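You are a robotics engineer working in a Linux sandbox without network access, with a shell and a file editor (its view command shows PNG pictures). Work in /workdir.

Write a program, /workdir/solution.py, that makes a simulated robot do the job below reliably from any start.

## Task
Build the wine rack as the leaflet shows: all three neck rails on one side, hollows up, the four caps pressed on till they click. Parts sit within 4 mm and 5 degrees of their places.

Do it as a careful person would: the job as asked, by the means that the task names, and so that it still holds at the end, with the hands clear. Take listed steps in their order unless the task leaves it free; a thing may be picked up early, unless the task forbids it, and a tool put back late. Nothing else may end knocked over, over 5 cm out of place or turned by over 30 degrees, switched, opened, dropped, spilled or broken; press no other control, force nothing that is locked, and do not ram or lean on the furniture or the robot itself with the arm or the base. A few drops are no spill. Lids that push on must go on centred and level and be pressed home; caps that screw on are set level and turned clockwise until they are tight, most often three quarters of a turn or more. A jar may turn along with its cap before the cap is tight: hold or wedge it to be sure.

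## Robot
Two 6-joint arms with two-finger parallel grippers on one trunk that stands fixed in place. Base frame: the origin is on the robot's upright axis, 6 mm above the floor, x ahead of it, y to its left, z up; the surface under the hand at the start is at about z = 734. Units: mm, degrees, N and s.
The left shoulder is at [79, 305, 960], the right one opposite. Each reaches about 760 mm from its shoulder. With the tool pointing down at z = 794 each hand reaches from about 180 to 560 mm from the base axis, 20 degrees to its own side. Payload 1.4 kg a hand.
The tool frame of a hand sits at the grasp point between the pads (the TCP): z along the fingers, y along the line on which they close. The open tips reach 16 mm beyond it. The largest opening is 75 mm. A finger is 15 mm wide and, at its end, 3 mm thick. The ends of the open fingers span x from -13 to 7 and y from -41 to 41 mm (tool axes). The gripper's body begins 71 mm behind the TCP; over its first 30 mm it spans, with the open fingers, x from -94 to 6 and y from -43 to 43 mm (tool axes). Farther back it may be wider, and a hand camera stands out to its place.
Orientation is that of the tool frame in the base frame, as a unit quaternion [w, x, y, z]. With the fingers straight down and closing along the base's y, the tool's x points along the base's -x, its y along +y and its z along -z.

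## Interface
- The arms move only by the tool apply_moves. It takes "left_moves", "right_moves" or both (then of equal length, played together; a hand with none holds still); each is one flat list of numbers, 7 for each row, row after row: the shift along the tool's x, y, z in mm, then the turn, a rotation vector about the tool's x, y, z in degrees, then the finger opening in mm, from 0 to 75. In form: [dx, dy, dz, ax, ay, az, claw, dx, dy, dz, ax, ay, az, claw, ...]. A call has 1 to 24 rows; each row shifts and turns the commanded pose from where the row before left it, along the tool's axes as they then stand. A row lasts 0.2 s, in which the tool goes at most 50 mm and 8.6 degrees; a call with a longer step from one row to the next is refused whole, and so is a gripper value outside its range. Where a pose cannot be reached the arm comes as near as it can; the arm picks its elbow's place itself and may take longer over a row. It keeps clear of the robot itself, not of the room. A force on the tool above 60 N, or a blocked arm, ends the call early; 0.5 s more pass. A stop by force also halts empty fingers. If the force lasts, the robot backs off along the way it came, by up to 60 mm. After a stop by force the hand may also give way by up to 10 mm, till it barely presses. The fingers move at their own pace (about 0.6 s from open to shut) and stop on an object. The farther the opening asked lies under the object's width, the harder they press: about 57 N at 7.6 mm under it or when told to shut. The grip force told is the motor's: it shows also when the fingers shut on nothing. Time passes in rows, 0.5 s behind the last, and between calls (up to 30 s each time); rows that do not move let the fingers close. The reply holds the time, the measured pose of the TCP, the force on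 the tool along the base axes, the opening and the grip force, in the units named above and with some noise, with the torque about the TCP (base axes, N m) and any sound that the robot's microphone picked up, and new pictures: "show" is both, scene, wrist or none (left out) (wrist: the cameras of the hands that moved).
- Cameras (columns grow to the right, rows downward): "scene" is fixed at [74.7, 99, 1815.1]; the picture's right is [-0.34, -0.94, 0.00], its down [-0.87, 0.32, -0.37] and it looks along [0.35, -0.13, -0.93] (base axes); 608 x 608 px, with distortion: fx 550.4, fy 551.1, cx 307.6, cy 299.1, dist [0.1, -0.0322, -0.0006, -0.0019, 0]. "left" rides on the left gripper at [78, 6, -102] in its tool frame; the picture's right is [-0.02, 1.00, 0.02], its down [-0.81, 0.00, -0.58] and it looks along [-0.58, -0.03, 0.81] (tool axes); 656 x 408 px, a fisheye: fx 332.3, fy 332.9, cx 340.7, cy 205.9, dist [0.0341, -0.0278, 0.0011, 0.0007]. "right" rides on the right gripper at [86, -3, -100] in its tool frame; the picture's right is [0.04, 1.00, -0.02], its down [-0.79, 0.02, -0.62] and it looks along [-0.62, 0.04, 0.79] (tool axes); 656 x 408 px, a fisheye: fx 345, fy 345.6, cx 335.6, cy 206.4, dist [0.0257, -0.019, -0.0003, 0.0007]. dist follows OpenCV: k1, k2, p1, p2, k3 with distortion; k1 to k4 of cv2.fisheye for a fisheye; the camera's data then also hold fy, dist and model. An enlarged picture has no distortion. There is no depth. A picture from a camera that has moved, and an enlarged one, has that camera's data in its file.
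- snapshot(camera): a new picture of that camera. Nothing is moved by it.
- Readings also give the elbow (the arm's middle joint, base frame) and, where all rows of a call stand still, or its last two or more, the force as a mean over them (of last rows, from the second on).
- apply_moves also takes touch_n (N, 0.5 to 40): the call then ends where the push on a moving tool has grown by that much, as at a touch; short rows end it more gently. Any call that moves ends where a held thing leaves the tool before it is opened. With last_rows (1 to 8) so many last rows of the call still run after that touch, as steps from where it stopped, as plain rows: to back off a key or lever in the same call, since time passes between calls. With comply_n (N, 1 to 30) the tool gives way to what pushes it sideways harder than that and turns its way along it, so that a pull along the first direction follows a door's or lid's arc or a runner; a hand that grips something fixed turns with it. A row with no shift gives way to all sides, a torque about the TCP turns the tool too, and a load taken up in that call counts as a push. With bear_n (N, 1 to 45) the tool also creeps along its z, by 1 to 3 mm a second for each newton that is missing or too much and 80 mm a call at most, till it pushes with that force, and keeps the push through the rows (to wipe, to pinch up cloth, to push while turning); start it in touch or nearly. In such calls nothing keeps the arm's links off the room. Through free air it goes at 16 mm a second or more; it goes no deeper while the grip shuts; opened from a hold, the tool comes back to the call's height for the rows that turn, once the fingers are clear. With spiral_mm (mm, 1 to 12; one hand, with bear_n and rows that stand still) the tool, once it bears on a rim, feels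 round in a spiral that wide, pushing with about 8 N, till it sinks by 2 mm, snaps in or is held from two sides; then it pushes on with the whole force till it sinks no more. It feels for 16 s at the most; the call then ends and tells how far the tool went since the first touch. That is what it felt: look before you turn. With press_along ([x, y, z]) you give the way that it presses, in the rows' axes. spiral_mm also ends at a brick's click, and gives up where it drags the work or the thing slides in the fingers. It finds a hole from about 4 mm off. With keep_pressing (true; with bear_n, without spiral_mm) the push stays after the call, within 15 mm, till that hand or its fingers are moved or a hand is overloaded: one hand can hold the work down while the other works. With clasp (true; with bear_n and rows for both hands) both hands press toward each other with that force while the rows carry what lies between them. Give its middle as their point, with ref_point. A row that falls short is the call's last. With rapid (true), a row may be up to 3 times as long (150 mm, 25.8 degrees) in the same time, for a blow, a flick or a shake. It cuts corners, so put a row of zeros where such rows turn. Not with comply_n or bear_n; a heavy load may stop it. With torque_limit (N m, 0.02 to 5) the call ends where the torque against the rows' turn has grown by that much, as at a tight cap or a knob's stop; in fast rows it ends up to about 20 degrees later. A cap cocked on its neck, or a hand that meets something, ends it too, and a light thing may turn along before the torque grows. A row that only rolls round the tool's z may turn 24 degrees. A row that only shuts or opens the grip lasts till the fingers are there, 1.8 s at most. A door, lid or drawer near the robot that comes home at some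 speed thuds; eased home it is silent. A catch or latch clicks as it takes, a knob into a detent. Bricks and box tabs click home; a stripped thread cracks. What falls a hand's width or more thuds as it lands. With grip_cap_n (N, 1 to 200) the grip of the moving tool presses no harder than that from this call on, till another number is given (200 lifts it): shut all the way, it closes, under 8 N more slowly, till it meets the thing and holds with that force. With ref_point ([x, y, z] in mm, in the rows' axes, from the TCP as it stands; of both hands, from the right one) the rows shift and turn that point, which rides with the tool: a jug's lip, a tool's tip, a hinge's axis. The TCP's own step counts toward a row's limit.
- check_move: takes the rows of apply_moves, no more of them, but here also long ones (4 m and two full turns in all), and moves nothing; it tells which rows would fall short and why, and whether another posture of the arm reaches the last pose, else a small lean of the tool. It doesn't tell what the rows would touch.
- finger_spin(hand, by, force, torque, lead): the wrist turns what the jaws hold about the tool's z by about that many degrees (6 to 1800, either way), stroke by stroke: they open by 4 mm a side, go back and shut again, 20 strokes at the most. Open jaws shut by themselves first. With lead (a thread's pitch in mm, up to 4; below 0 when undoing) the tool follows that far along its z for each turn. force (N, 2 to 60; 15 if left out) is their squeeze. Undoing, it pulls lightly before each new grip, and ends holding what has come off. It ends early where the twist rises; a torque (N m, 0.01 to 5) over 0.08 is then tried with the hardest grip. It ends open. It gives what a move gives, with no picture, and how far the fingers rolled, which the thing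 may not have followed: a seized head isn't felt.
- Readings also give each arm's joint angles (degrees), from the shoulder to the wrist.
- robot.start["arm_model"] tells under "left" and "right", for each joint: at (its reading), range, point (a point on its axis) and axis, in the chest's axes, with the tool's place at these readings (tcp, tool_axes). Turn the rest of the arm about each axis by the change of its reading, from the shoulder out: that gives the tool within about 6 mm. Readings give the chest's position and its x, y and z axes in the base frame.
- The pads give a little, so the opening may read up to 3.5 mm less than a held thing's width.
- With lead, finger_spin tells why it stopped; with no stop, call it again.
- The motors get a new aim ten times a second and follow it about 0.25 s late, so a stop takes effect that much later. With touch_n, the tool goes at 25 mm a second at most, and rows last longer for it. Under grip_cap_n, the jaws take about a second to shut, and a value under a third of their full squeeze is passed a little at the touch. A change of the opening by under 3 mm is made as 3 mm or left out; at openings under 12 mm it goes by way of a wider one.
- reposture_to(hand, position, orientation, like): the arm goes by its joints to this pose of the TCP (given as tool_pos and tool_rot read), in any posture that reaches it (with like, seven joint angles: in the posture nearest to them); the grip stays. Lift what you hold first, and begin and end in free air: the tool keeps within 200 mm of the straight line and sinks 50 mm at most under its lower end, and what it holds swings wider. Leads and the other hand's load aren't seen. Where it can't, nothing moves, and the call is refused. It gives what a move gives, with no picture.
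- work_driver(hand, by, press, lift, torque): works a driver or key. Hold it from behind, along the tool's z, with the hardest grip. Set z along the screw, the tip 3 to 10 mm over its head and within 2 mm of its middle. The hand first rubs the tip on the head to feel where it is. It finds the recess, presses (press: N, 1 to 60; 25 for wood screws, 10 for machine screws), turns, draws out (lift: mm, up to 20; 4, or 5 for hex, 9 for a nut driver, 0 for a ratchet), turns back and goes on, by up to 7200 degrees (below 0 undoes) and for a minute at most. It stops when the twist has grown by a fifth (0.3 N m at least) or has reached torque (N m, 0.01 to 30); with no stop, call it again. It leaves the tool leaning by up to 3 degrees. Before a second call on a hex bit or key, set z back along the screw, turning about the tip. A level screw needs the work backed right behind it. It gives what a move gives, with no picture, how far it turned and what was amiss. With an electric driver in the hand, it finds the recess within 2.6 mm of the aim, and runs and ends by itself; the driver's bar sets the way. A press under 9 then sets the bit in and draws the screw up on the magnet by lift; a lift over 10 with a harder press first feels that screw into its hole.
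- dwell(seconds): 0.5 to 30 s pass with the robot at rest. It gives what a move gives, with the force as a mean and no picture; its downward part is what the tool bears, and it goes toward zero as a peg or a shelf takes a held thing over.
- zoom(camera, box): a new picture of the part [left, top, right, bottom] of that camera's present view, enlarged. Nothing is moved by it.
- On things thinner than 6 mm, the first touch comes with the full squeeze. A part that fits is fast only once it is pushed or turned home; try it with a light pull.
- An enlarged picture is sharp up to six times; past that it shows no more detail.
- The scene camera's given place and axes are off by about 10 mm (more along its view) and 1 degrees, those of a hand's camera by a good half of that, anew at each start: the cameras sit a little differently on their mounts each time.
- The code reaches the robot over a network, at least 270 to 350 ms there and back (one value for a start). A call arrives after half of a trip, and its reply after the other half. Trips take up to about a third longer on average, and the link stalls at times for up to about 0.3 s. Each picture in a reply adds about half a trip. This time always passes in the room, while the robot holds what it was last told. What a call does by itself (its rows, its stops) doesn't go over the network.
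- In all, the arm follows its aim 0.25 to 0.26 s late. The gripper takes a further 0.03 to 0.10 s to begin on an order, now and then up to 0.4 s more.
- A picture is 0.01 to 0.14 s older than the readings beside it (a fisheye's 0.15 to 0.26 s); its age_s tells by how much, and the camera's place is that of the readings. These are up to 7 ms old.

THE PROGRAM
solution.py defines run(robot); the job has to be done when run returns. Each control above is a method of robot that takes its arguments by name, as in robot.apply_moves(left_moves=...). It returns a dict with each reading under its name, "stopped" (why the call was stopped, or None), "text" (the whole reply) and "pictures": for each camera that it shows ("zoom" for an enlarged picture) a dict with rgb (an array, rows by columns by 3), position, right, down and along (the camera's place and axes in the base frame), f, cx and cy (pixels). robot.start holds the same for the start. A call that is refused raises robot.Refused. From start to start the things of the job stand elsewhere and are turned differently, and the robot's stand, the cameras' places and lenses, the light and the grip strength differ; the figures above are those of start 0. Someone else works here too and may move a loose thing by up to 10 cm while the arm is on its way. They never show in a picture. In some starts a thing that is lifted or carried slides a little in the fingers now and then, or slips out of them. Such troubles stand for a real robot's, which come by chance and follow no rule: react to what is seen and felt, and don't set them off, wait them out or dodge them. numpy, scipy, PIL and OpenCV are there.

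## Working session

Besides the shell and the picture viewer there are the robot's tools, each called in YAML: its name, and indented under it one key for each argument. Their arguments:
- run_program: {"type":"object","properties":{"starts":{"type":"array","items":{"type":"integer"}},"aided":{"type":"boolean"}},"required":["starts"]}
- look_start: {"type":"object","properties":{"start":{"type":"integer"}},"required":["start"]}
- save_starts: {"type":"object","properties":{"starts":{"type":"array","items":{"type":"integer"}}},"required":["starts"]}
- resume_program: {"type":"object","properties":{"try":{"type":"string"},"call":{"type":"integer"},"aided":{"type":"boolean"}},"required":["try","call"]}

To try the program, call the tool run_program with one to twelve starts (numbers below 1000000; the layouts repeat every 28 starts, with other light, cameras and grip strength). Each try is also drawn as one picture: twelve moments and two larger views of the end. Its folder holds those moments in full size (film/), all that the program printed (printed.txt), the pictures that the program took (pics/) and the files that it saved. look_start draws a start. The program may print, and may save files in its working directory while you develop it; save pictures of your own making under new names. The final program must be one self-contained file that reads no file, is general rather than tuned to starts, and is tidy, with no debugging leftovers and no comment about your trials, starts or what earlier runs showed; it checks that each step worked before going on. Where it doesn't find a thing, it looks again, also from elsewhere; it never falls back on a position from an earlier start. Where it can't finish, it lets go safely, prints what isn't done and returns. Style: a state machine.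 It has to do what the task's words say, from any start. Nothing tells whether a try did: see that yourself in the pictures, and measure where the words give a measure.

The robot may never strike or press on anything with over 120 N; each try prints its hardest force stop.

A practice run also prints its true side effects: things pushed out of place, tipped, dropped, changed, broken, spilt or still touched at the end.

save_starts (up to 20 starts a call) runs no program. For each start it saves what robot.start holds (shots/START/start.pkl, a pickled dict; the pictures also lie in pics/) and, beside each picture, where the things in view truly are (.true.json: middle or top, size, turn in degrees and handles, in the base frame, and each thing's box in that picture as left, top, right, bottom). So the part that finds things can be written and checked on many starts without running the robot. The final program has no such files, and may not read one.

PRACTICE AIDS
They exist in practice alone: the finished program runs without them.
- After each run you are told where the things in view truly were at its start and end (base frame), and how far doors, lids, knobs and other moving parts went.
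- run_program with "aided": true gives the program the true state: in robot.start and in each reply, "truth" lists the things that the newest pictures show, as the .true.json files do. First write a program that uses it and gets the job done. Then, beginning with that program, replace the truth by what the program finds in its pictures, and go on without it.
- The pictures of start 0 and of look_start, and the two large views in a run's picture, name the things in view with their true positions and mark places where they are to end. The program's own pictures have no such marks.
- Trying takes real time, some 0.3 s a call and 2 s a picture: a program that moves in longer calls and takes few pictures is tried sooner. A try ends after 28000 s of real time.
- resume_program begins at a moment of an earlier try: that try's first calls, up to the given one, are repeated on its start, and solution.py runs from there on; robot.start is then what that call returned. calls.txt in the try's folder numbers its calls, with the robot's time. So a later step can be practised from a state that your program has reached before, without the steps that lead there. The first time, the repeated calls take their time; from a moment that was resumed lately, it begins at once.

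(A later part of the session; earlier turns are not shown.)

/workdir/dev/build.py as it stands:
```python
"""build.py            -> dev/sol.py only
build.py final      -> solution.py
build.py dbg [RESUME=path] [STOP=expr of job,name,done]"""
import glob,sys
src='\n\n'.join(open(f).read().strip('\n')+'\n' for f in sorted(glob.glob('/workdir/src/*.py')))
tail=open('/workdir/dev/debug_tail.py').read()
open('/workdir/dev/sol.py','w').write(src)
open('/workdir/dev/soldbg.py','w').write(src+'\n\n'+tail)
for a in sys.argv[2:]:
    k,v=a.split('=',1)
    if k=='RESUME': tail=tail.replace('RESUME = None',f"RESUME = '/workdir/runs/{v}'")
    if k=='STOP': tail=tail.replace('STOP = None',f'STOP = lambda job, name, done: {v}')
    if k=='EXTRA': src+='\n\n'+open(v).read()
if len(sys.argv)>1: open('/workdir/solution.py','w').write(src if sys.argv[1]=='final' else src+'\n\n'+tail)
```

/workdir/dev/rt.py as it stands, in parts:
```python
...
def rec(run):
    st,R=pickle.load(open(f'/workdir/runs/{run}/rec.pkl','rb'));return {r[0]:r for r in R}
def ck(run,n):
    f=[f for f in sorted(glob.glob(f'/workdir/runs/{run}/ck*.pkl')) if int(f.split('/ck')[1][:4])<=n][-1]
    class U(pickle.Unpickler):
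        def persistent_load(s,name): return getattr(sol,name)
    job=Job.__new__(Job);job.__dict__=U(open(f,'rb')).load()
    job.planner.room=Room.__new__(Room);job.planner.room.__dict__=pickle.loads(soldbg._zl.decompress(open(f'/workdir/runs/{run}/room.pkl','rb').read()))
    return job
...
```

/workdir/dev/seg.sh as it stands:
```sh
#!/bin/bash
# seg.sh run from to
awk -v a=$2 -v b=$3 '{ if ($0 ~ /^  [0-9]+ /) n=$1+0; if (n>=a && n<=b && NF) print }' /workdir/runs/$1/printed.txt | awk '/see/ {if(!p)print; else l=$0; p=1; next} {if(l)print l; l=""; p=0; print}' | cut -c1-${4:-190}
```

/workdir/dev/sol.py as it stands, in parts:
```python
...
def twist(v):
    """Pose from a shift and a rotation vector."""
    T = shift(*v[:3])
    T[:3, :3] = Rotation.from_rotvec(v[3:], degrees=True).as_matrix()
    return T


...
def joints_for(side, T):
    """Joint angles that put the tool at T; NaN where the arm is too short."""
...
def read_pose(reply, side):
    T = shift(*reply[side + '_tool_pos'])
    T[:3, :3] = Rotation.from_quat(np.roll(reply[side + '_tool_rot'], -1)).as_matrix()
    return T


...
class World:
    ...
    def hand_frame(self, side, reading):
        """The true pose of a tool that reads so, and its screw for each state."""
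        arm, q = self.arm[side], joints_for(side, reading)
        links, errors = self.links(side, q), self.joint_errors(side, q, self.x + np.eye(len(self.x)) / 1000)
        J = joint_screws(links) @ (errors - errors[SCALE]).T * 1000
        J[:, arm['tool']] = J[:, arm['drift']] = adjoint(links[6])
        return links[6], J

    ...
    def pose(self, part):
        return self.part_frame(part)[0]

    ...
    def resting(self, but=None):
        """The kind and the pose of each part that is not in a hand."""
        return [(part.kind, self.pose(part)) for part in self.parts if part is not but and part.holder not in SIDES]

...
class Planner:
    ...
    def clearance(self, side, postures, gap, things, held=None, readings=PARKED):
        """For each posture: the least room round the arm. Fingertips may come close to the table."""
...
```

```bash
cd /workdir && cat src/60_plan.py
```

```text
# ---------------------------------------------------------------- planning

HOVER = 11.     # between a held part and what it is about to meet
SLIDE = 20.     # how far a rail may sink between the fingers and still be held
DETOUR = 16.    # the cost of putting a part down and taking it anew
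NEVER = 1e3     # the cost of what can't be done
RAKE = 45.      # how far a part that no grip reaches is drawn over the table

# How each kind is held: the height of the pinch on the part, the part's width there,
# how far from the fingertips the pinch lies, and the height at which the pinched sides end.
HOLDS = {**dict.fromkeys(RAILS, (20, 22, 13, 34)), **dict.fromkeys(UPRIGHTS, (92, 12, 13, 126)),
         'side tie': (7, 22, 6, 12), 'cap': (9, 26, 7, 19), 'base': (48, 12, 13, 74),
         **{kind: (top - 5 if SHAPES[kind].rolls else top / 2, width, 6, top)
            for kind in FALLEN for _, width, top in [SHAPES[kind].size]}}
BY_PEG = {**dict.fromkeys(UPRIGHTS, 145), 'base': 55}   # kinds held by a peg, and the headroom that they need
PARKED = {'left': tool_pose(178, 399, 1000, 40), 'right': tool_pose(110, -445, 1000, -70)}


def opening_for(kind, scale):
    return HOLDS[kind][1] * scale + 16


def lean_of(grip):
    return np.degrees(np.abs(np.arcsin(grip[..., 2, 1])))


def backed_off(tools, distance, upward):
    """Tool poses this far up, or back along the fingers; leaning fingers go back more steeply."""
    return shift(z=distance) @ tools if upward else tools @ shift(0, distance * tools[..., 2, 1] / 2, -distance)


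def grips_for(kind, scale, awkward=False):
    """Poses of the tool in a part's frame, and what each costs. Awkward ones serve only to fetch it."""
    height, width, depth, top = HOLDS[kind] * np.array([scale, scale, 1, scale])
    tilts, leans, yaws, places = np.arange(-35, 41, 5), [0], [0], [0, -45, 45] if kind in BARS else [0]
    length, from_top = SHAPES[kind].size[0], kind in FALLEN and proper(kind) in ROUND
    if kind in BY_PEG:
        tilts = np.arange(-35, 61, 5)
    elif from_top:
        tilts, yaws, places = np.arange(-40, 51, 5), (0, 180), 4 - length * np.array([.11, .25, .38])
    elif awkward:
        tilts, leans = np.arange(-45, 51, 5), np.arange(-40, 41, 8 if kind in RAILS else 4)
        places = [0] if kind == 'cap' else (length / 2 - 35) * np.array([0, -1, 1])
    tilt, lean, yaw, along = grid(tilts, leans, yaws, places)
    height = height - 7 * (kind in RAILS) * (np.abs(along) == 45)     # under a hollow
    grips = (shift(along * scale, 0, height) @ turn('x', lean) @ tool_pose(0, 0, 0, yaw, tilt)
             @ shift(.36 * depth - .5, 0, depth - FINGER[0, 0]))
    tip = carry(grips, finger_corners(1, 0)[0, :2])[..., 2].min(1)
    slope = np.tan(np.radians(np.abs(lean)))
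    lift = np.maximum(0, np.maximum(2.5, 1 + (width / 2 + 5) * slope) - tip)
    grips = shift(0, -lift * np.sign(lean) * slope, lift) @ grips
    cost = ((tilt - 10) / 30) ** 2 + np.abs(lean) / 2 + np.abs(along) / 20
    cost += DETOUR * from_top * (grips[:, 0, 2] > -.45)     # such a grip can't stand it up
    pinches = tip + lift + width / 2 * slope < top - 4
    return grips[pinches], cost[pinches]


def hooks_for(kind, scale):
    """Poses of the shut fingers behind a part, in its frame; where drawing them along y puts the part; and costs."""
    _, width, _, top = np.multiply(HOLDS[kind], scale)
    length, bar = SHAPES[kind].size[0] * scale, proper(kind) in BARS
    tilt, lean, yaw, depth, end = grid(np.arange(-40, 41, 10), (30, 40, 50, 60), (0, 180), (7, 3 * (kind != 'cap')),
                                       (0, -1, 1) if bar else [0])
    behind = width / 2 + (depth + 3) / np.tan(np.radians(80 - lean))
    hooks = (shift(.42 * end * length, -behind, top - depth + np.abs(tilt) / 14) @ turn('x', -lean)
             @ tool_pose(0, 0, 0, yaw, tilt) @ shift(z=-FINGER[0, 0]))
    drawn = shift(0, RAKE * (1 - .64 * end ** 2)) @ turn('z', 1.52 * end * RAKE / length / RAD)
    return hooks, drawn, 5 * end ** 2 - depth


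def squared(kind, grip):
    """The grip as it becomes when the closing pads have pushed the part square between them."""
    across = unit(grip[:3, 1] * (kind in ROUND, 1, 0))
    grip = grip.copy()
    grip[:3, :3] = Rotation.align_vectors(across, grip[:3, 1])[0].as_matrix() @ grip[:3, :3]
    return shift(*-(grip[:3, 3] @ across) * across) @ grip


def turns_of(kind):
    """The turns about its upright axis that leave a part, or a peg of the base, the same to the fingers."""
    return turn('z', np.arange(0, 360, 180 if proper(kind) in BARS else 20 if kind in KIT else 360))


def hand_balls(gap, mount):
    """Balls that fill the fingers, the gripper and the camera: x, y, z and radius in the tool frame."""
    balls = [(x, y, -86, 17) for x in (-78, -55, -32, -10) for y in (-28, 0, 28)]
    balls += [(-44, 0, z, 33) for z in (-115, -140, -166)]
    balls += [(*carry(mount, (0, 0, -10)), 21), (45, 0, -125, 16), (10, 0, -125, 16)]
    for z in (14.5, 9, 2, -6, -15, -26, -39, -56):
        front, rear, thick = (np.interp(-z, -FINGER[:, 0], FINGER[:, k]) for k in (1, 2, 3))
        balls += [(x, sign * (gap + thick) / 2, z, thick / 2)
                  for x in np.linspace(front - thick / 3, rear + thick / 2, 3 + (z < -10)) for sign in (-1, 1)]
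    return np.array(balls)


def part_balls(kind, scale):
    """Balls that fill a part, in its own frame."""
    size = SHAPES[kind].size * scale
    radius = min(size) / 2
    x, y, z = grid(*(np.linspace(radius, length - radius, round(length / 20)) - length / 2 for length in size))
    return np.c_[x, y, z + size[2] / 2, np.full(len(x), max(radius, 11))]


@dataclass
class Errand:
    """One hand takes a part to its seat, or to a spot on the table on the way there."""
    cost: float
    side: str
    part: Part
    grip: np.ndarray    # the tool in the part's frame
    turn: np.ndarray    # the part in the frame of the seat or the spot
    seat: Seat
    spot: np.ndarray = None
    stroke: np.ndarray = None   # of the shut fingers, if the part is only raked
    misses: int = 0

    def __lt__(self, other):
        return self.cost < other.cost


@dataclass
class Slide:
    """Both hands slide the base through the poses of a sweep, once the blockers are out of its way."""
    sweep: np.ndarray
    blockers: list
    grips: dict


class Planner:
    """Finds grips, spots and ways that the arms can reach without touching anything."""

    def __init__(self, world, room, steps):
        self.world, self.room, self.steps = world, room, steps
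        self.seats, self.slide = sum(steps, []), None

    def body(self, side, q, gap):
        """The middles and radii of balls that fill an arm at the postures q: as it truly is, and as it reads."""
        balls = {6: hand_balls(gap, self.world.mount(side)), **ARM_BALLS}
        points = [np.concatenate([carry(links[k], np.array(own)[:, :3]) for k, own in balls.items()], 1)
                  for links in (self.world.links(side, q), links_at(side, q))]
        return np.array(points), np.concatenate(list(balls.values()))[:, 3]

    @staticmethod
    def apart(one, other):
        """The gap between two arms' bodies, judged by their large balls and their fingertips."""
        (a, r), (b, s) = ((points[..., (radii > 15) | (radii < 2), :], radii[(radii > 15) | (radii < 2)])
                          for points, radii in (one, other))
        squares = (a ** 2).sum(3)[..., None] + (b ** 2).sum(3)[..., None, :] - 2 * a @ np.swapaxes(b, 2, 3)
        return (np.sqrt(squares) - r[:, None] - s).min((0, 2, 3))

    def clearance(self, side, postures, gap, things, held=None, readings=PARKED):
        """For each posture: the least room round the arm. Fingertips may come close to the table."""
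        world, room, other = self.world, self.room, OTHER[side]
        other = self.body(other, joints_for(other, readings[other])[None], 40)
        load = part_balls(held.kind, world.scale) if held else np.zeros((0, 4))
        hold = inv(world.grip(held)) if held else np.eye(4)

        def from_trunk(points, radii):
            pedestals = np.min([pedestal.distance(points) for pedestal in PEDESTALS], 0) + NEVER * (radii > 40)
            return np.minimum(SHELF.distance(points - SHELF_PLACE), pedestals)

        def least_room(q):
            (points, as_read), radii = body = self.body(side, q, gap)
            allowed = np.minimum((from_trunk(as_read, radii) - radii).min(1) - 13, self.apart(body, other) - 22)
            points = np.concatenate([points, carry(world.links(side, q)[6] @ hold, load[:, :3])], 1)
            radii, height = np.r_[radii, load[:, 3]], points[..., 2] - world.table
            distance = np.min([world.distance(points, things), from_trunk(points, radii), on_map(room.wall, points),
                               height + 12 * (radii < 4), np.maximum(on_map(room.holder, points), height - 35),
                               on_map(room.tall, points) + np.minimum(.2 * height, 25)], 0)
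            return np.minimum((distance - radii).min(1), allowed)

        return in_batches(least_room, postures, 400)

    def strain(self, side, tools, lift):
        """The joints at each tool pose and on the way up or back from it, and the cost of nearing their limits."""
        q = self.world.joints(side, backed_off(tools[..., None, :, :], np.array([0, .3, 1]) * (lift or 50), lift))
        room = self.world.joint_room(side, q).min(-1)
        _, _, elbow, _, sway, roll = np.moveaxis(q[..., 0, :], -1, 0)
        cost = np.square([np.maximum(0, 14 - room) / 8, np.maximum(0, 48 - elbow) / 8, sway / 40, roll / 120]).sum(0)
        return q, np.where(room > 2, cost, NEVER)

    def access(self, side, kind, poses, grips, things, lift=None, margin=2):
        """For each pose of a part and each grip: the cost of getting there, and the part's best turn."""
        turns = turns_of(kind)
        q, cost = self.strain(side, poses[:, None, None] @ turns @ grips[:, None], lift or BY_PEG.get(kind))
        reached = cost < NEVER
        room = self.clearance(side, q[reached].reshape(-1, 6), opening_for(kind, self.world.scale), things)
        room = room.reshape(-1, 3).min(1)
        cost[reached] += np.where(room > margin, (np.maximum(0, 14 - room) / 6) ** 2, NEVER)
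        return cost.min(2), turns[cost.argmin(2)]

    def seat_pose(self, seat):
        """Where a seat is, or will be once the base has been slid."""
        base = self.slide.sweep[-1] if self.slide else self.world.pose(self.world.parts[0])
        return base @ scaled(seat.anchor, self.world.scale)

    def seat_lift(self, seat):
        return seat.depth * self.world.scale + HOVER

    def rack(self, seats):
        """The things that will fill these seats."""
        return [(seat.kind, self.seat_pose(seat)) for seat in seats]

    def open_seats(self):
        """The empty seats of the first step that isn't done."""
        return next(filter(None, ([seat for seat in step if not seat.part] for step in self.steps)), [])

    def surroundings(self, seat):
        """What will stand about when the step of this seat begins."""
        if seat in self.open_seats() and not self.slide:
            return self.world.resting()
        earlier = itertools.takewhile(lambda step: seat not in step, self.steps)
        return self.rack([Seat('base', np.eye(4), 0), *itertools.chain(*earlier)])

    def placing(self, side, seat, grips, ghosts=()):
        poses, things = self.seat_pose(seat)[None], self.surroundings(seat) + list(ghosts)
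        cost, turns = self.access(side, seat.kind, poses, grips, things, self.seat_lift(seat))
        return cost[0], turns[0]

    def picking(self, side, part, grips, things):
        """The cost of each grip on a part. Once the part has given trouble, other and roomier grips get a chance."""
        margin = 2 + self.world.random.uniform(0, min(2 * part.troubles, 4))
        cost, turns = self.access(side, part.kind, self.world.pose(part)[None], grips, things, margin=margin)
        return cost[0] + self.world.random.uniform(0, 3 * part.troubles, len(grips)), turns[0]

    def direct(self, parts, seats):
        """For each of these like seats of one step, and each part: the best errand straight from one to the other."""
        grips, price = grips_for(seats[0].kind, self.world.scale)
        things, errands = self.surroundings(seats[0]) + self.rack(seats), {}
        for side in SIDES:
            places = {seat: self.placing(side, seat, grips) for seat in seats}
            for part in parts:
                pick, starts = self.picking(side, part, grips, things)
                for seat, (place, ends) in places.items():
                    cost = pick + place + price
                    i = cost.argmin()
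                    errands.setdefault((seat, part), []).append(
                        Errand(cost[i], side, part, starts[i] @ grips[i], ends[i] @ inv(starts[i]), seat))
        return [[min(errands[seat, part]) for part in parts] for seat in seats]

    def room_for(self, part, poses):
        """How much room a part would have on the table in each of these poses."""
        world = self.world
        things = world.resting(but=part) + self.rack(seat for seat in self.seats if not seat.part)
        things += [('base', pose) for pose in (self.slide.sweep if self.slide else ())]
        points = carry(poses, part_balls(part.kind, world.scale)[:, :3])
        return np.min([world.distance(points, things), on_map(self.room.rim, points) + 5]
                      + [on_map(values, points) - 10 for values in (self.room.holder, self.room.tall)], 0).min(1)

    def spots(self, part):
        """Poses on the table that are free for a part, with a cost for being cramped."""
        far = 660 if part.kind in FALLEN else 600
        x, y, yaw = self.world.random.uniform((200, -480, 0), (far, 620, 360), (12000, 3)).T
        poses = shift(x, y, self.world.table) @ turn('z', yaw)
        room = self.room_for(part, poses)
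        some = np.flatnonzero(room > 26)[:120 if part.kind in ROUND else 500]
        return poses[some], np.maximum(0, 50 - room[some]) / 10

    def raking(self, part, seat):
        """The roomiest errand that draws a part a little way over the table; None if there is none."""
        world, errands = self.world, []
        pose, (hooks, drawn, price) = world.pose(part), hooks_for(part.kind, world.scale)
        for side, way in itertools.product(SIDES, turns_of(part.kind)):
            spots = pose @ way @ drawn @ inv(way)
            q, cost = self.strain(side, pose @ way @ shift(0, (0, RAKE)) @ hooks[:, None], None)
            fit = np.flatnonzero((cost.max(1) < NEVER) & (self.room_for(part, spots) > 8))
            rooms = self.clearance(side, q[fit].reshape(-1, 6), 0, world.resting(but=part)).reshape(-1, 6).min(1)
            errands += [Errand(NEVER / 2 + price[i] + cost[i].sum() - room, side, part, way @ hooks[i], np.eye(4), seat,
                               spots[i], RAKE * (pose @ way)[:2, 1]) for i, room in zip(fit, rooms) if room > 2]
        return min(errands, default=None)

    def holds(self, side, part, things):
        """The best few grips by which a hand can fetch a part, with their costs."""
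        if part.holder != 'table':
            return [(0, self.world.grip(part))] * (part.holder == side)
        grips, price = grips_for(part.kind, self.world.scale, awkward=True)
        pick, starts = self.picking(side, part, grips, things)
        return [(pick[i] + price[i], starts[i] @ grips[i]) for i in np.argsort(pick + price)[:6] if pick[i] < NEVER]

    def detour(self, part, seat):
        """The best errand to a spot that brings a part nearer to going into its seat; None if there is none."""
        kind, things, held = part.kind, self.world.resting(but=part), part.holder != 'table'
        holds = {side: self.holds(side, part, things) for side in SIDES}
        if not any(holds.values()):
            hemmed_in = seat not in self.open_seats() and any(self.holds(side, part, []) for side in SIDES)
            return None if hemmed_in or kind in BY_PEG else self.raking(part, seat)
        (spots, cramped), (grips, price) = self.spots(part), grips_for(seat.kind, self.world.scale)
        onward, errands = NEVER / (1 + (held or kind in FALLEN)) + np.abs(spots[:, 0, 3] - 400) / 20, []
        for side in SIDES:      # the cost of going on from each spot: to the seat, or with a hand that has no hold yet
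            place = price + self.placing(side, seat, grips)[0]
            fit = np.argsort(place)[:3]
            for extra, about in [(0, self.surroundings(seat))] + [(DETOUR, [])] * (not holds[side]):
                pick = self.access(side, seat.kind, spots, grips[fit], things + about)[0]
                onward = np.minimum(onward, (pick + place[fit]).min(1) + extra)
        endings = [(kind, np.eye(4), onward)]
        if kind in FALLEN:      # it is stood up, or else laid down again so that it can be
            endings = [(SHAPES[kind].before, scaled(SHAPES[kind].righted, self.world.scale), onward)]
            if held or part.detours < 3 and all(cost > 4 for side in SIDES for cost, _ in holds[side]):
                grips, price = grips_for(kind, self.world.scale)
                again = [self.access(side, kind, spots, grips[np.argsort(price)[:12]], things)[0] for side in SIDES]
                endings.append((kind, np.eye(4), np.min(again, (0, 2)) + .6 * NEVER))
        for side, (becomes, stance, onward) in itertools.product(SIDES, endings if len(spots) else ()):
            slack = 5 * (becomes != kind and proper(kind) in BARS)  # in standing a bar up, a finger may touch the table
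            for cost, grip in holds[side]:
                tool = shift(z=slack) @ stance @ (grip if held else squared(kind, grip))
                put, ends = self.access(side, becomes, spots, tool[None], things)
                total = cost + put[:, 0] + cramped + onward
                i = total.argmin()
                errands.append(Errand(total[i], side, part, grip, ends[i, 0] @ stance, seat, spots[i]))
        return min((errand for errand in errands if errand.cost < NEVER), default=None)

    def clear_away(self, part):
        return self.detour(part, next(seat for seat in self.seats if seat.kind == proper(part.kind) and not seat.part))

    def neighbours(self, part):
        """The loose parts that may keep the hand from this one, the nearest first."""
        world = self.world
        points = carry(world.pose(part), part_balls(part.kind, world.scale)[:, :3])
        gaps = {other: world.distance(points, [(other.kind, world.pose(other))], 150.).min() for other in world.loose()}
        return sorted((other for other in gaps if other is not part and gaps[other] < 150), key=gaps.get)

    def share_out(self):
        """Allots the loose parts to the empty seats, those near the rack to the early ones. Gives direct errands."""
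        world, errands = self.world, []
        for kind in KIT:
            parts = [part for part in world.loose() if part.kind == kind]
            steps = [[seat for seat in step if seat.kind == kind and not seat.part] for step in self.steps]
            table = [row for seats in steps if seats for row in self.direct(parts, seats)][:len(parts)]
            if table:
                cost = [[min(errand.cost, DETOUR) + norm((world.pose(errand.part) - self.seat_pose(errand.seat))[:2, 3])
                         / (100 + errand.seat.anchor[2, 3]) for errand in row] for row in table]
                errands += [table[i][j] for i, j in zip(*linear_sum_assignment(cost))]
        return errands

    def next_errand(self):
        """What to do next; None if nothing can be done. Detours come early, as the growing rack blocks them."""
        errands, seats = self.share_out(), self.open_seats()
        ready = [errand for errand in errands if errand.seat in seats and errand.cost <= DETOUR]
        for errand in errands:
            if errand.cost > DETOUR and (not ready if errand.seat in seats else errand.part.detours < 3):
                detour = self.detour(errand.part, errand.seat)
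                if detour and detour < errand:
                    return detour

        def hemmed_in(errand):
            grips, others = grips_for(errand.seat.kind, self.world.scale)[0], self.rack(set(seats) - {errand.seat})
            return self.placing(errand.side, errand.seat, grips, others)[0].min()

        possible = ready or [errand for errand in errands if errand.seat in seats and errand.cost < NEVER]
        return max(possible, key=hemmed_in, default=None)

    def stand_cost(self, bases):
        """How hard the top seats are to reach for each pose of the base, with a little for changing hands."""
        cost, steps, scale = np.zeros(len(bases)), self.steps, self.world.scale
        for k, seat in ((k, seat) for k in (-2, -3, -1) for seat in steps[k]):
            grips, price = grips_for(seat.kind, self.world.scale)
            tools = (scaled(seat.anchor, scale) @ turns_of(seat.kind)[:, None] @ grips).reshape(-1, 4, 4)
            costs, below = [], [(lower.kind, scaled(lower.anchor, scale)) for lower in sum(steps[:k], [])]
            for side in SIDES:
                balls = hand_balls(40, self.world.mount(side))
                room = self.world.distance(carry(tools, balls[:, :3]), below)
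                fit = np.flatnonzero((room - balls[:, 3]).min(1) > 5)
                fit = fit[np.resize(grips[:, 0, 2] > .15, len(tools))[fit] | (seat.kind in BARS)][::-2]
                extra = np.resize(price, len(tools))[fit] + ((side == 'left') != (seat.kind in RAILS))

                def least_strain(some):
                    return (self.strain(side, some[:, None] @ tools[fit], self.seat_lift(seat))[1] + extra).min(1)

                costs.append(in_batches(least_strain, bases[cost < NEVER], 100))
            cost[cost < NEVER] += np.min(costs, 0)
        return cost

    def plan_slide(self):
        """Settles where the base should stand to have all seats in reach, and how to get it there."""
        world, room, start = self.world, self.room, self.world.pose(self.world.parts[0])
        plan = np.transpose(grid(np.linspace(-.5, .5, 7), np.linspace(-.5, .5, 5), [0])) * SHAPES['base'].size

        def sweeps_of(moves):
            x, y, yaw = np.moveaxis(np.linspace(0, moves, 7, axis=1), 2, 0)
            return shift(x, y) @ start @ turn('z', yaw)

        def effort(moves):
            points = carry(sweeps_of(moves)[:, 1:], plan * world.scale)
            free = np.minimum(on_map(room.holder, points), on_map(room.tall, points)).min(2) > np.linspace(6, 25, 6)
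            overhang = np.maximum(0, -on_map(room.rim, points[:, -1]).min(1))
            possible = free.all(1) & (overhang < 35) & (points[:, -1, :, 0].min(1) > 195)
            return np.where(possible, 4 + overhang / 8 + norm(moves * (.01, .01, .04)), NEVER)

        def in_the_way(part, sweeps):
            """Which sweeps would meet a part, or leave no room for the fingers beside one that is needed last."""
            points = carry(inv(sweeps[:, 1:]) @ world.pose(part), part_balls(part.kind, world.scale)[:, :3])
            gaps = SHAPES['base'].solids[0].distance(points / world.scale).min(2)
            return (gaps.min(1) < 21) | (gaps[:, -1] < 40) & (part.kind in ('side tie', 'cap'))

        moves = world.random.uniform((290, -100, -50), (470, 330, 50), (16000, 3)) - (*start[:2, 3], 0)
        cost = in_batches(effort, moves, 1000)
        moves[0] = cost[0] = 0
        sweeps, cost = sweeps_of(moves[cost < NEVER][:1500]), cost[cost < NEVER][:1500]
        met = np.array([in_the_way(part, sweeps) for part in world.parts[1:]])
        cost += 3 * met.sum(0) + self.stand_cost(sweeps[:, -1])
        for i in itertools.takewhile(lambda i: cost[i] < NEVER, np.argsort(cost)[:40]):
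            blockers = list(itertools.compress(world.parts[1:], met[:, i]))
            things = [(part.kind, world.pose(part)) for part in world.parts[1:] if part not in blockers]
            self.slide = Slide(sweeps[i], blockers, self.two_hands(sweeps[i, ::2], things)) if i else None
            if (not i or self.slide.grips) and all(map(self.clear_away, blockers)):
                return
        self.slide = None

    def two_hands(self, sweep, things):
        """For each hand a grip on a peg of the base that serves all along the sweep; None if there is none."""
        grips, price = (values[7::2] for values in grips_for('base', self.world.scale))
        pegs = shift(*np.transpose(CORNERS) * self.world.scale)
        grips = (pegs[:, None, None] @ turns_of('base')[:, None] @ grips).reshape(-1, 4, 4)
        options = []
        for side in SIDES:
            q, cost = self.strain(side, sweep @ grips[:, None], BY_PEG['base'])
            cost = cost.max(1) + np.resize(price, len(cost))
            for i, pose in enumerate(sweep):
                fit = np.flatnonzero(cost < NEVER)
                cost[fit] += NEVER * (self.clearance(side, q[fit, i, 0], 40, things + [('base', pose)]) < 10)
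            options.append([(cost[i], grips[i], self.body(side, q[i, :, ::2].reshape(-1, 6), 40))
                            for i in np.flatnonzero(cost < NEVER)])
        for left, right in sorted(itertools.product(*options), key=lambda pair: pair[0][0] + pair[1][0])[:3000]:
            if self.apart(left[2], right[2]).min() > 30:
                return {'left': left[1], 'right': right[1]}
        return None

    def lookout(self, target):
        """A hand, and a roomy pose for it from which its camera sees this point."""
        world, options = self.world, []
        yaw, tilt, aside, distance = world.random.uniform((-180, -15, -80, 130), (180, 60, 80, 330), (600, 4)).T
        poses = tool_pose(*target, yaw, tilt) @ shift(0, aside, -distance)
        for side in SIDES:
            q = world.joints(side, poses)
            fit = np.flatnonzero(world.joint_room(side, q) > 8)
            for i, room in zip(fit, self.clearance(side, q[fit], 75, world.resting())):
                if room > 25:
                    cost = distance[i] + abs(tilt[i]) - 2 * min(room, 60) + world.random.uniform(0, 100)
                    options.append((cost, side, i))
        for _, side, i in sorted(options):
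            if not world.hidden((poses[i] @ world.mount(side))[:3, 3], target[None])[0]:
                return side, poses[i]
        raise Trouble('there is no place to look from')

    def raised(self, side, tool, held):
        """A pose of the tool, lifted by as much as the held rail may have sunk, as far as the arm has room."""
        poses = shift(z=np.linspace(SLIDE, 0, 6)) @ tool
        q = self.world.joints(side, poses)
        fit = self.world.joint_room(side, q) > 5
        fit[fit] = self.clearance(side, q[fit], HOLDS[held.kind][1], self.world.resting(), held) > 5
        return next(iter(poses[fit]), tool)

    def way(self, side, goal, gap, held=None):
        """Postures between which the joints can go straight, from here to a pose of the tool."""
        world, things = self.world, self.world.resting()
        ends = np.array([world.hand(side), goal])
        steps = shift(z=np.arange(0, 250, 30))[:, None]
        aside = shift(*world.random.uniform((-90, -90, 0), (90, 90, 70), (40, 3)).T)[:, None]
        raised = world.joints(side, np.r_[steps @ ends, ends @ inv(steps[1:4]), aside @ ends])
        if not np.isfinite(raised[0]).all():
            raise Trouble('a pose is out of reach')
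        low, high = (150, 830, 0, -.2, -.3), (500, 1150, 60, 1.2, 1.3)
        radius, z, tilt, share, roll = world.random.uniform(low, high, (150, 5)).T
        extra = joints_for(side, tool_pose(FOOT[side][0] + radius, FOOT[side][1], z, 0, tilt))
        extra[:, [0, 5]] = raised[0, 0, [0, 5]] + np.c_[share, roll] * (raised[0, 1] - raised[0, 0])[[0, 5]]
        nodes = np.r_[raised.reshape(-1, 6)[2:], extra]
        nodes = np.r_[raised[0], nodes[world.joint_room(side, nodes) > 1]]
        tight = np.minimum(self.clearance(side, raised[0], gap, things, held, world.readings) - 1.5, 6)
        if tight[1] < -6:
            raise Trouble('there is no room for the arm')

        def free(q):
            away = np.maximum(0, norm((q[:, None] - raised[0]) * JOINT_TRAVEL) - 90)
            needed = np.minimum((tight + .15 * away).min(1), 20)
            return self.clearance(side, q, gap, things, held, world.readings) > needed

        nodes = nodes[free(nodes) | (np.arange(len(nodes)) < 2)]
        lengths = norm((nodes[:, None] - nodes) * JOINT_TRAVEL) + 30
        checked = set()
        for _ in range(2000):
            before = dijkstra(lengths, indices=1, return_predecessors=True)[1]
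            if before[0] < 0:
                break
            path = [0]
            while path[-1] != 1:
                path.append(before[path[-1]])
            for i, j in set(zip(path, path[1:])) - checked:
                checked.add((i, j))
                if not free(np.linspace(nodes[i], nodes[j], int(lengths[i, j] / 12) + 1)[1:-1]).all():
                    lengths[i, j] = lengths[j, i] = np.inf
            if np.isfinite(lengths[path[:-1], path[1:]]).all():
                return nodes[path]
        raise Trouble('there is no clear way for the arm')
```

```bash
cd /workdir/dev && cat rt.py | head -80; cat t81.py; sed -n 556,563p ../runs/046_start262/calls.txt | cut -c1-300; cat debug_tail.py | head -90
```

```text
# tools for runs made with the debug tail
from tools import *
import glob,soldbg,sol
from PIL import Image
np.set_printoptions(suppress=True,precision=2,linewidth=200,floatmode='maxprec')
def rec(run):
    st,R=pickle.load(open(f'/workdir/runs/{run}/rec.pkl','rb'));return {r[0]:r for r in R}
def ck(run,n):
    f=[f for f in sorted(glob.glob(f'/workdir/runs/{run}/ck*.pkl')) if int(f.split('/ck')[1][:4])<=n][-1]
    class U(pickle.Unpickler):
        def persistent_load(s,name): return getattr(sol,name)
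    job=Job.__new__(Job);job.__dict__=U(open(f,'rb')).load()
    job.planner.room=Room.__new__(Room);job.planner.room.__dict__=pickle.loads(soldbg._zl.decompress(open(f'/workdir/runs/{run}/room.pkl','rb').read()))
    return job
def getview(run,R,n,off=0):
    r=R[n][3];side=list(r['pictures'])[0]
    fs=sorted(glob.glob(f'/workdir/runs/{run}/pics/*.png'),key=lambda f:int(f.split('/')[-1].split('_')[0]));ks=[k for k in R if R[k][3]['pictures']]
    f=fs[ks.index(n)-len(ks)];assert side in f
    return View(side,{**r['pictures'][side],'rgb':np.array(Image.open(f).convert('RGB'))},r)
def show(run,ns,z=1.2,cols=2,off=0):
    R=rec(run);ims=[]
    for n in ns:
        n,c=n if isinstance(n,tuple) else (n,n)
        w=ck(run,c).world;v=getview(run,R,n,off);w.readings[v.side]=v.reading;w.prepare(v);ims.append(draw(w,v,z))
    mont(ims,'/workdir/v/a.png',cols,1,ns)
def raw(f):
    class U(pickle.Unpickler):
        def persistent_load(s,name): return getattr(sol,name)
    return U(open(f,'rb')).load()
def cks(run,state): return [(int(f.split('/ck')[1][:4]),f) for f in sorted(glob.glob(f'/workdir/runs/{run}/ck*_{state}.pkl'))]
def runs(p): return [r.split('/')[-1] for r in sorted(glob.glob(f'/workdir/runs/{p}*'))]
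def drawf(w,v,z=1.5,box=None):
    o=w.outline(v);off,tr=v.edges_across(o.uv,o.direction,3);f=((np.abs(off)<1.3)&(tr>.2)).any(1)
    im=drawo(v.rgb,o.uv[f],o.direction[f],z)
    for u in o.uv[~f]: cv2.circle(im,tuple(((u+.5)*z).astype(int)),2,(255,0,0),-1)
    return im if box is None else np.ascontiguousarray(im[int(box[1]*z):int(box[3]*z),int(box[0]*z):int(box[2]*z)])
def refit(run,n,c=None):
    R=rec(run);j=ck(run,c or n-1);w=j.world;v=getview(run,R,n);w.moved(v.side,v.reading);w.prepare(v);w.loosen(j.base,ON_TABLE);w.observe(v);return w,v,j
def resurvey(run):
    st,R=pickle.load(open(f'/workdir/runs/{run}/rec.pkl','rb'));R={r[0]:r for r in R}
    w=World({s:read_pose(st,s) for s in SIDES});V=[getview(run,R,n) for n in R if n<=37 and R[n][3]['pictures']]
    calibrate_cameras(w,V);base=find_base(w,V)
    if not base: return None,None,R
    room=find_parts(w,V)
    for v in V: w.observe(v)
    for s in SIDES: w.moved(s,read_pose(R[37][3],s))
    return w,room,R
def gauge(w,run):
    T,s=truth(int(run.split('start')[1]))
    P=np.array([places_of(w,k).mean(0) for k in (RAILS,('base',),UPRIGHTS)]);Q=np.array([np.mean([t[:2,3] for k,t in T if k in ks],0) for ks in (RAILS,('base',),UPRIGHTS)])
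    p,q=(P-P.mean(0))@[1,1j],(Q-Q.mean(0))@[1,1j];a=np.degrees(np.angle((q*p.conj()).sum()))
    return np.r_[Q.mean(0)-P.mean(0),T[0][1][2,3]+.8-w.table,a]
from rt import *
import sys
run=sys.argv[1];a,b=int(sys.argv[2]),int(sys.argv[3]);R=rec(run);j=ck(run,a);w=j.world;side=j.errand.side
st=pickle.load(open(f'/workdir/runs/{run}/rec.pkl','rb'))[0]
if len(sys.argv)>4: print([x['range'] for x in st['arm_model'][side]['joints']] if 'joints' in st['arm_model'][side] else st['arm_model'][side])
C=j.arms.command[side];np.set_printoptions(precision=1,floatmode='fixed')
for n in range(a+1,b+1):
    _,_,kw,r=R[n]
    if side+'_moves' not in kw: continue
    for row in np.reshape(kw[side+'_moves'],(-1,7)): C=C@twist(row[:6])
    q=joints_for(side,read_pose(r,side))
    print(n,'cmd',joints_for(side,C),'read',np.delete(r[side+'_joint angles'],2),'err',w.joint_errors(side,q,w.x)[1:4] if np.isfinite(q).all() else '')
556 1495.0 s apply_moves
557 1496.2 s apply_moves
558 1498.4 s apply_moves
559 1499.8 s apply_moves
560 1505.2 s apply_moves
561 1509.0 s apply_moves
562 1510.2 s apply_moves
563 1512.6 s apply_moves
# ================= DEBUG TAIL (not part of the final program)
import pickle as _pk, zlib as _zl, time as _tm, traceback as _tb, os as _os
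RESUME = None
STOP = None
np.set_printoptions(suppress=True, precision=1, linewidth=200, floatmode='fixed')
_D = dict(n=0, job=None, rec=[], t0=_tm.time(), save=True)
_real_run = run
def _f(v): return '[' + ' '.join(f'{x:.1f}' for x in v) + ']'
class _Rec:
    def __init__(s, robot): s.robot, s.start, s.Refused = robot, robot.start, robot.Refused
    def __getattr__(s, name):
        def call(**kw):
            try: r = getattr(s.robot, name)(**kw)
            finally: _D['n'] += 1
            _D['rec'].append((_D['n'], name, kw, {**r, 'pictures': {k: {a: b for a, b in p.items() if a != 'rgb'} for k, p in r.get('pictures', {}).items()}}))
            odd = [l for l in r['text'].split('\n') if not l.startswith(('clock', 'left_', 'right_', 'chest', 'left joints', 'right joints', 'picture', 'head pan')) and 'pics/' not in l]
            j = _D['job']; msg = ''
            for side in SIDES:
                if side + '_moves' in kw:
                    w = j.world; old = w.readings[side]; w.readings[side] = read_pose(r, side)
                    msg += f" {side[0]}{len(kw[side + '_moves']) // 7} gap{r[side + '_finger_gap']} F{_f(r.get(side + '_mean force', r[side + '_force']))}"
                    try:
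                        e = j.errand
                        if e and e.side == side and e.part in w.parts:
                            if e.part.holder == side: msg += ' goal' + _f(untwist(inv(j.goal()) @ w.pose(e.part)))
                            elif e.part.holder == 'table': msg += ' grip' + _f(untwist(inv(w.pose(e.part) @ e.grip) @ w.hand(side)))
                    except Exception as ex: msg += repr(ex)
                    w.readings[side] = old
            print(f"  {_D['n']}{msg}", *odd, r['stopped'] or '')
            return r
        return call
_observe = World.observe
def _obs(w, view, *a, **k):
    j = _D['job']; hand = lambda: w.hand_frame(view.side, view.reading)[0]
    watch = [p for p in ([j.base] + ([j.errand.part] if j.errand else [])) if p in w.parts] if j and j.planner else []
    before = [inv(hand()) @ w.pose(p) for p in watch]
    A = _observe(w, view, *a, **k)
    if watch: print('    see', *(f"{p.kind}({A[p][0]:.0f},{A[p][1]:.2f}){_f(untwist(inv(b) @ inv(hand()) @ w.pose(p)))}" for p, b in zip(watch, before)),
                    'low:', *(f'{p.kind[0]}{w.parts.index(p)}({l:.0f},{s:.2f})' for p, (l, s) in A.items() if l > 60 and s < .5), f's{w.scale:.4f}', *(f'D{w.parts.index(p)}={p.doubt:.1f}' for p in w.parts if p.doubt > .3))
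    return A
World.observe = _obs
def _dump(job, name):
    robot, reply = job.arms.robot, job.arms.reply
    job.arms.robot, job.arms.reply = None, {**reply, 'pictures': {}}
    room = job.planner.room
    if not _os.path.exists('room.pkl'): open('room.pkl', 'wb').write(_zl.compress(_pk.dumps(room.__dict__)))
    job.planner.room = None
    class P(_pk.Pickler):
        def persistent_id(s, o): return o.__name__ if isinstance(o, type) and globals().get(o.__name__) is o and o.__module__ == Job.__module__ else None
    with open(f"ck{_D['n']:04d}_{name}.pkl", 'wb') as f: P(f).dump(job.__dict__)
    job.arms.robot, job.arms.reply, job.planner.room = robot, reply, room
def _load(path):
    class U(_pk.Unpickler):
        def persistent_load(s, name): return globals()[name]
    job = Job.__new__(Job); job.__dict__ = U(open(path, 'rb')).load()
    job.planner.room = Room.__new__(Room); job.planner.room.__dict__ = _pk.loads(_zl.decompress(open(_os.path.dirname(path) + '/room.pkl', 'rb').read()))
    return job
class _Stop(BaseException): pass
def _state(name):
    f = getattr(Job, name)
    def g(job, *a):
        _D['job'] = job; e = job.errand; done = sum(bool(s.part) for s in job.seats)
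        info = f"{e.side} {e.part.kind} cost {e.cost:.0f} tilt {np.degrees(np.arcsin(-e.grip[2, 0])):.0f} lean {np.degrees(np.arcsin(e.grip[2, 1])):.0f} at {_f(e.grip[:3, 3])} from {_f(job.world.pose(e.part)[:3, 3])} to {'seat' if e.spot is None else 'spot'} {_f(job.goal()[:3, 3])}" if e and name == 'reach' else ''
        print(f"{name.upper()} #{_D['n']} done {done} t{_tm.time() - _D['t0']:.0f} {info}", *a, flush=True)
        if _D['save'] and job.planner and name in ('choose', 'grasp', 'insert', 'press', 'search', 'recover', 'set_down', 'inspect', 'finish'): _dump(job, name)
        if STOP and STOP(job, name, done): raise _Stop
        try: return f(job, *a)
        except (Trouble, ValueError) as t:
            print('TROUBLE', t, [x.name for x in _tb.extract_tb(t.__traceback__)][1:]); raise
    setattr(Job, name, g)
_names = list(Job.__dict__)
for _n in _names[_names.index('survey'):]:
    if not _n.startswith('_'): _state(_n)
def run(robot):
    robot = _Rec(robot)
    try:
        if RESUME:
            job = _D['job'] = _load(RESUME); fresh = Job(robot)
            for a, b in ((job, fresh), (job.arms, fresh.arms), (job.world, fresh.world)): a.__dict__ = {**b.__dict__, **a.__dict__}
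            if not isinstance(job.last_seen, list): job.last_seen = [] if job.last_seen is None else [job.last_seen]
            job.arms.robot = robot; _D['n'] = int(RESUME.split('/ck')[1][:4])
            job.run(getattr(job, RESUME.split('/ck')[1][5:-4]))
        else: _real_run(robot)
    except _Stop: print('STOPPED')
    except Exception: print('CRASH', _tb.format_exc())
    if _D['save']:
        _pk.dump(({**robot.start, 'pictures': {}}, _D['rec']), open('rec.pkl', 'wb'))
        print(f"END t{_tm.time() - _D['t0']:.0f} cpu{_tm.process_time():.0f}" + '\n' * 3000)
```

```bash
cd /workdir/dev && python build.py >/dev/null; cat > t90.py <<'E'
from rt import *
import sys
run=sys.argv[1];a,b=int(sys.argv[2]),int(sys.argv[3]);side=sys.argv[4];R=rec(run);j=ck(run,a);w=j.world
C=j.arms.command[side];np.set_printoptions(precision=0,floatmode='fixed')
print('base',w.pose(j.base)[:3,3],[ (p.kind[:7],w.pose(p)[:3,3]) for p in w.parts if p.holder is j.base and w.pose(p)[2,3]>880])
for n in range(a+1,b+1):
    _,_,kw,r=R[n]
    if side+'_moves' not in kw: continue
    for row in np.reshape(kw[side+'_moves'],(-1,7)):
        C=C@twist(row[:6]);q=joints_for(side,C)
        print(n,'q',q,'tool',w.hand_frame(side,C)[0][:3,3],'room',j.planner.clearance(side,q[None],38,w.resting(),None,w.readings))
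    print(n,'READ',np.delete(r[side+'_joint angles'],2),w.hand_frame(side,read_pose(r,side))[0][:3,3],r[side+'_force'],r[side+'_wrist_torque'])
E
python t90.py 046_start262 559 561 left
```

```text
base [316.  82. 734.] [('neck ra', array([396.,  77., 961.])), ('upper u', array([403., 189., 891.])), ('upper u', array([389., -35., 891.])), ('upper u', array([243., 200., 891.])), ('upper u', array([229., -25., 891.]))]
560 q [ -27.   21.   80.   71.   18. -115.] tool [ 390.   32. 1009.] room [5.]
560 q [ -27.   22.   78.   72.   18. -115.] tool [ 396.   32. 1010.] room [5.]
560 q [ -26.   23.   76.   72.   18. -114.] tool [ 401.   32. 1011.] room [1.]
560 q [ -26.   24.   74.   73.   18. -114.] tool [ 406.   32. 1012.] room [1.]
560 q [ -25.   25.   72.   74.   18. -114.] tool [ 411.   33. 1013.] room [1.]
560 q [ -25.   26.   70.   75.   18. -113.] tool [ 416.   33. 1014.] room [2.]
560 q [ -25.   28.   68.   76.   18. -113.] tool [ 421.   33. 1014.] room [3.]
560 q [ -25.   28.   68.   76.   18. -113.] tool [ 421.   33. 1014.] room [3.]
560 q [ -24.   29.   68.   75.   16. -111.] tool [ 430.   42. 1003.] room [2.]
560 q [ -23.   30.   69.   74.   15. -110.] tool [440.  51. 992.] room [6.]
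560 q [ -22.   31.   69.   73.   13. -108.] tool [448.  61. 981.] room [7.]
560 q [ -21.   32.   69.   72.   11. -106.] tool [457.  71. 970.] room [9.]
560 q [ -20.   33.   69.   70.    9. -105.] tool [465.  82. 959.] room [15.]
560 q [ -19.   34.   70.   69.    8. -103.] tool [472.  93. 948.] room [18.]
560 q [ -18.   35.   70.   68.    6. -101.] tool [479. 104. 937.] room [24.]
560 q [-16.  36.  70.  67.   4. -99.] tool [486. 116. 926.] room [27.]
560 READ [ 17.  34.  70.  52.  74. 104.] [530.  67. 978.] [7.3, -7.6, 18.2] [-0.33, 0.37, -0.06]
561 q [-15.  38.  70.  66.   2. -98.] tool [492. 127. 916.] room [27.]
561 q [-14.  39.  70.  65.   1. -96.] tool [497. 140. 905.] room [24.]
561 q [-13.  40.  71.  64.  -1. -94.] tool [502. 152. 894.] room [24.]
561 q [-12.  41.  71.  63.  -3. -93.] tool [507. 165. 884.] room [23.]
561 q [-11.  42.  71.  62.  -4. -91.] tool [511. 178. 873.] room [22.]
561 q [-10.  43.  71.  61.  -6. -89.] tool [514. 191. 863.] room [19.]
561 q [ -9.  44.  72.  60.  -8. -88.] tool [517. 204. 853.] room [23.]
561 q [ -8.  45.  72.  59. -10. -86.] tool [519. 218. 843.] room [26.]
561 q [ -7.  46.  72.  58. -11. -84.] tool [521. 231. 833.] room [27.]
561 q [ -6.  47.  72.  57. -13. -83.] tool [523. 245. 823.] room [28.]
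561 q [ -5.  48.  73.  56. -15. -81.] tool [523. 259. 814.] room [29.]
561 q [ -4.  50.  73.  55. -17. -79.] tool [524. 273. 804.] room [21.]
561 q [ -4.  50.  73.  55. -17. -79.] tool [524. 273. 804.] room [21.]
561 q [ -4.  50.  73.  55. -17. -79.] tool [524. 273. 804.] room [21.]
561 q [ -4.  50.  73.  55. -17. -79.] tool [524. 273. 804.] room [21.]
561 READ [  4.  49.  74.  54. 106.  79.] [521. 273. 805.] [-1.1, 0.0, 0.3] [0.0, 0.01, -0.01]
```

```bash
cd /workdir; bash dev/seg.sh 046_start262 38 60 170 | head -50; cd dev; python t90.py 046_start262 38 42 right | awk 'NR%3==0 || /READ/' | cut -c1-130
```

```text
  38 r23 gap75.0 F[0.8 -0.7 0.2] 
CHOOSE #38 done 0 t351 
PLAN #38 done 0 t352 
CHOOSE #38 done 0 t390 
REACH #38 done 0 t415 right neck rail cost 13 tilt 40 lean 0 at [-100.9 0.0 19.8] from [406.7 340.5 732.8] to spot [508.4 -462.4 732.8]
  39 r4 gap38.1 F[0.1 -0.1 -0.2] grip[416.5 50.3 -671.3 52.6 12.7 136.1] 
  40 r23 gap38.1 F[2.5 -1.0 1.5] grip[371.2 -189.2 -593.0 42.4 15.5 85.7] 
  41 r23 gap38.1 F[-7.9 -3.4 -1.4] grip[155.5 -253.5 -309.5 23.0 9.5 38.0] 
  42 r23 gap38.1 F[2.4 -1.0 1.2] grip[-5.0 -12.5 -49.6 2.3 -1.0 -0.8] 
TROUBLE something holds up the right hand ['reach', 'reach_for', 'travel', 'follow', 'check_free']
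Trouble: something holds up the right hand.
RECOVER #42 done 0 t446 
  43 l3 gap75.0 F[-0.1 -0.4 -0.2] 
  44 r5 gap38.1 F[0.4 0.4 -0.1] grip[-4.9 -15.4 -49.3 2.4 -0.8 -0.6] 
CHOOSE #44 done 0 t449 
REACH #44 done 0 t473 right neck rail cost 14 tilt 40 lean 0 at [-100.9 0.0 19.8] from [406.7 340.5 732.8] to spot [561.9 -473.5 732.8]
  45 r5 gap38.1 F[5.2 4.7 -0.2] grip[-3.0 -8.9 -49.4 1.6 -0.8 -0.4] 
  46 r2 gap38.1 F[4.5 4.1 -0.2] grip[-3.0 -8.9 -49.4 1.6 -0.8 -0.4] 
    see base(658,0.09)[2.0 2.1 0.1 0.0 -0.2 0.2] neck rail(317,0.18)[1.6 2.7 1.0 0.0 -0.2 0.6] low: b0(658,0.09) n4(317,0.18) s1.0075
    see base(488,0.15)[5.1 -16.2 0.1 0.0 -0.2 -1.6] neck rail(249,0.72)[4.6 -2.7 1.1 0.0 -0.2 0.8] low: b0(488,0.15) s1.0076
CHOOSE #46 done 0 t485 
FIND_RACK #46 done 0 t485 
  47 r23 gap38.1 F[5.8 1.3 0.3] 
  48 r23 gap38.1 F[3.8 -1.8 1.5] 
  49 r23 gap38.1 F[1.5 -1.5 1.7] 
  50 l23 gap75.0 F[-2.8 0.4 -2.0] 
  51 l23 gap75.0 F[-2.6 3.1 -0.7] 
  52 l2 gap75.0 F[-2.1 2.4 -0.4] 
    see base(521,0.07)[-0.1 0.1 0.2 0.0 0.0 0.1] low: b0(521,0.07) s16(473,0.45) s1.0075
    see base(558,0.99)[-1.2 -10.5 -0.1 -0.0 0.0 -4.0] low: s16(170,0.28) s1.0075
  53 l16 gap75.0 F[0.1 -0.9 0.7] 
  54 l16 gap75.0 F[2.5 -2.1 0.0] 
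  55 l2 gap75.0 F[1.9 -1.7 0.1] 
    see base(665,0.96)[1.6 -0.2 0.2 -0.0 -0.1 0.2] low: n4(258,0.29) s16(82,0.49) s1.0074
  56 l18 gap75.0 F[-2.6 2.8 -1.0] 
  57 l2 gap75.0 F[-1.9 2.5 -0.5] 
    see base(525,0.96)[0.6 0.1 -0.1 -0.0 -0.2 -0.1] low: n4(365,0.31) s1.0074 D4=1.3
CHOOSE #57 done 0 t528 
CHECK #57 done 0 t528 
  58 l18 gap75.0 F[-2.1 0.0 -0.8] 
  59 l17 gap75.0 F[-3.6 -0.7 -0.4] 
  60 l2 gap75.0 F[-3.1 -0.9 -0.3] 
    see base(410,0.90)[-0.6 0.6 0.7 0.0 0.1 -0.1] low: n4(454,0.13) s1.0073
    see base(410,0.97)[-0.5 0.6 0.7 0.0 0.1 -0.1] low: s1.0073
CHOOSE #60 done 0 t538 
PLAN #60 done 0 t538 
CHOOSE #60 done 0 t660 
REACH #60 done 0 t672 right cap cost 18 tilt -10 lean 0 at [-0.3 -0.3 19.1] from [445.6 -357.1 733.0] to spot [465.9 -72.1 733.0]
39 q [-71. -16. 114.  82.  -0.  -1.] tool [ 104. -457.  999.] room [30.]
39 READ [-71. -16. 114.  82.  90.  -0.] [ 104. -457.  999.] [0.0, -0.1, 0.0] [-0.01, -0.02, -0.02]
40 q [-65. -13. 111.  80.  -0.  -1.] tool [ 130. -471.  998.] room [30.]
40 q [-59.  -9. 109.  77.  -1.  -2.] tool [ 159. -482.  995.] room [30.]
40 q [-53.  -6. 107.  74.  -1.  -2.] tool [ 191. -488.  992.] room [30.]
40 q [-48.  -2. 104.  71.  -2.  -3.] tool [ 225. -489.  988.] room [30.]
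40 q [-42.   1. 102.  68.  -2.  -4.] tool [ 261. -485.  984.] room [30.]
40 q [-36.   5. 100.  66.  -3.  -4.] tool [ 298. -476.  978.] room [30.]
40 q [-30.   8.  97.  63.  -3.  -5.] tool [ 335. -461.  972.] room [30.]
40 READ [-26.  11.  96.  61.  87.  -5.] [ 358. -447.  968.] [2.5, -1.0, 1.5] [0.05, 0.07, 0.01]
41 q [-20.  14.  93.  58.  -4.  -6.] tool [ 393. -423.  960.] room [30.]
41 q [-15.  18.  91.  55.  -4.  -6.] tool [ 425. -392.  951.] room [30.]
41 q [-9. 21. 89. 53. -5. -7.] tool [ 454. -356.  942.] room [30.]
41 q [-3. 25. 86. 50. -5. -8.] tool [ 478. -316.  932.] room [30.]
41 q [ 3. 28. 84. 47. -6. -8.] tool [ 498. -270.  921.] room [30.]
41 q [ 9. 32. 81. 44. -6. -9.] tool [ 512. -222.  910.] room [30.]
41 q [ 14.  35.  79.  41.  -7. -10.] tool [ 521. -170.  898.] room [30.]
41 READ [ 18.  38.  77.  40.  83. -10.] [ 523. -135.  890.] [-7.9, -3.4, -1.4] [0.06, 0.0, 0.03]
42 q [ 24.  41.  75.  37.  -7. -11.] tool [519. -79. 876.] room [30.]
42 q [ 30.  45.  73.  34.  -8. -11.] tool [509. -24. 862.] room [30.]
42 q [ 36.  48.  70.  31.  -8. -12.] tool [491.  31. 848.] room [30.]
42 q [ 41.  52.  68.  28.  -9. -12.] tool [467.  85. 833.] room [28.]
42 q [ 47.  55.  66.  25.  -9. -13.] tool [435. 136. 817.] room [30.]
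42 q [ 53.  59.  63.  23. -10. -14.] tool [396. 184. 802.] room [20.]
42 q [ 57.  61.  62.  21. -10. -14.] tool [367. 214. 791.] room [12.]
42 READ [ 56.  62.  61.  20.  82. -15.] [380. 214. 794.] [3.0, 1.2, 0.9] [-0.02, -0.13, 0.0]
```

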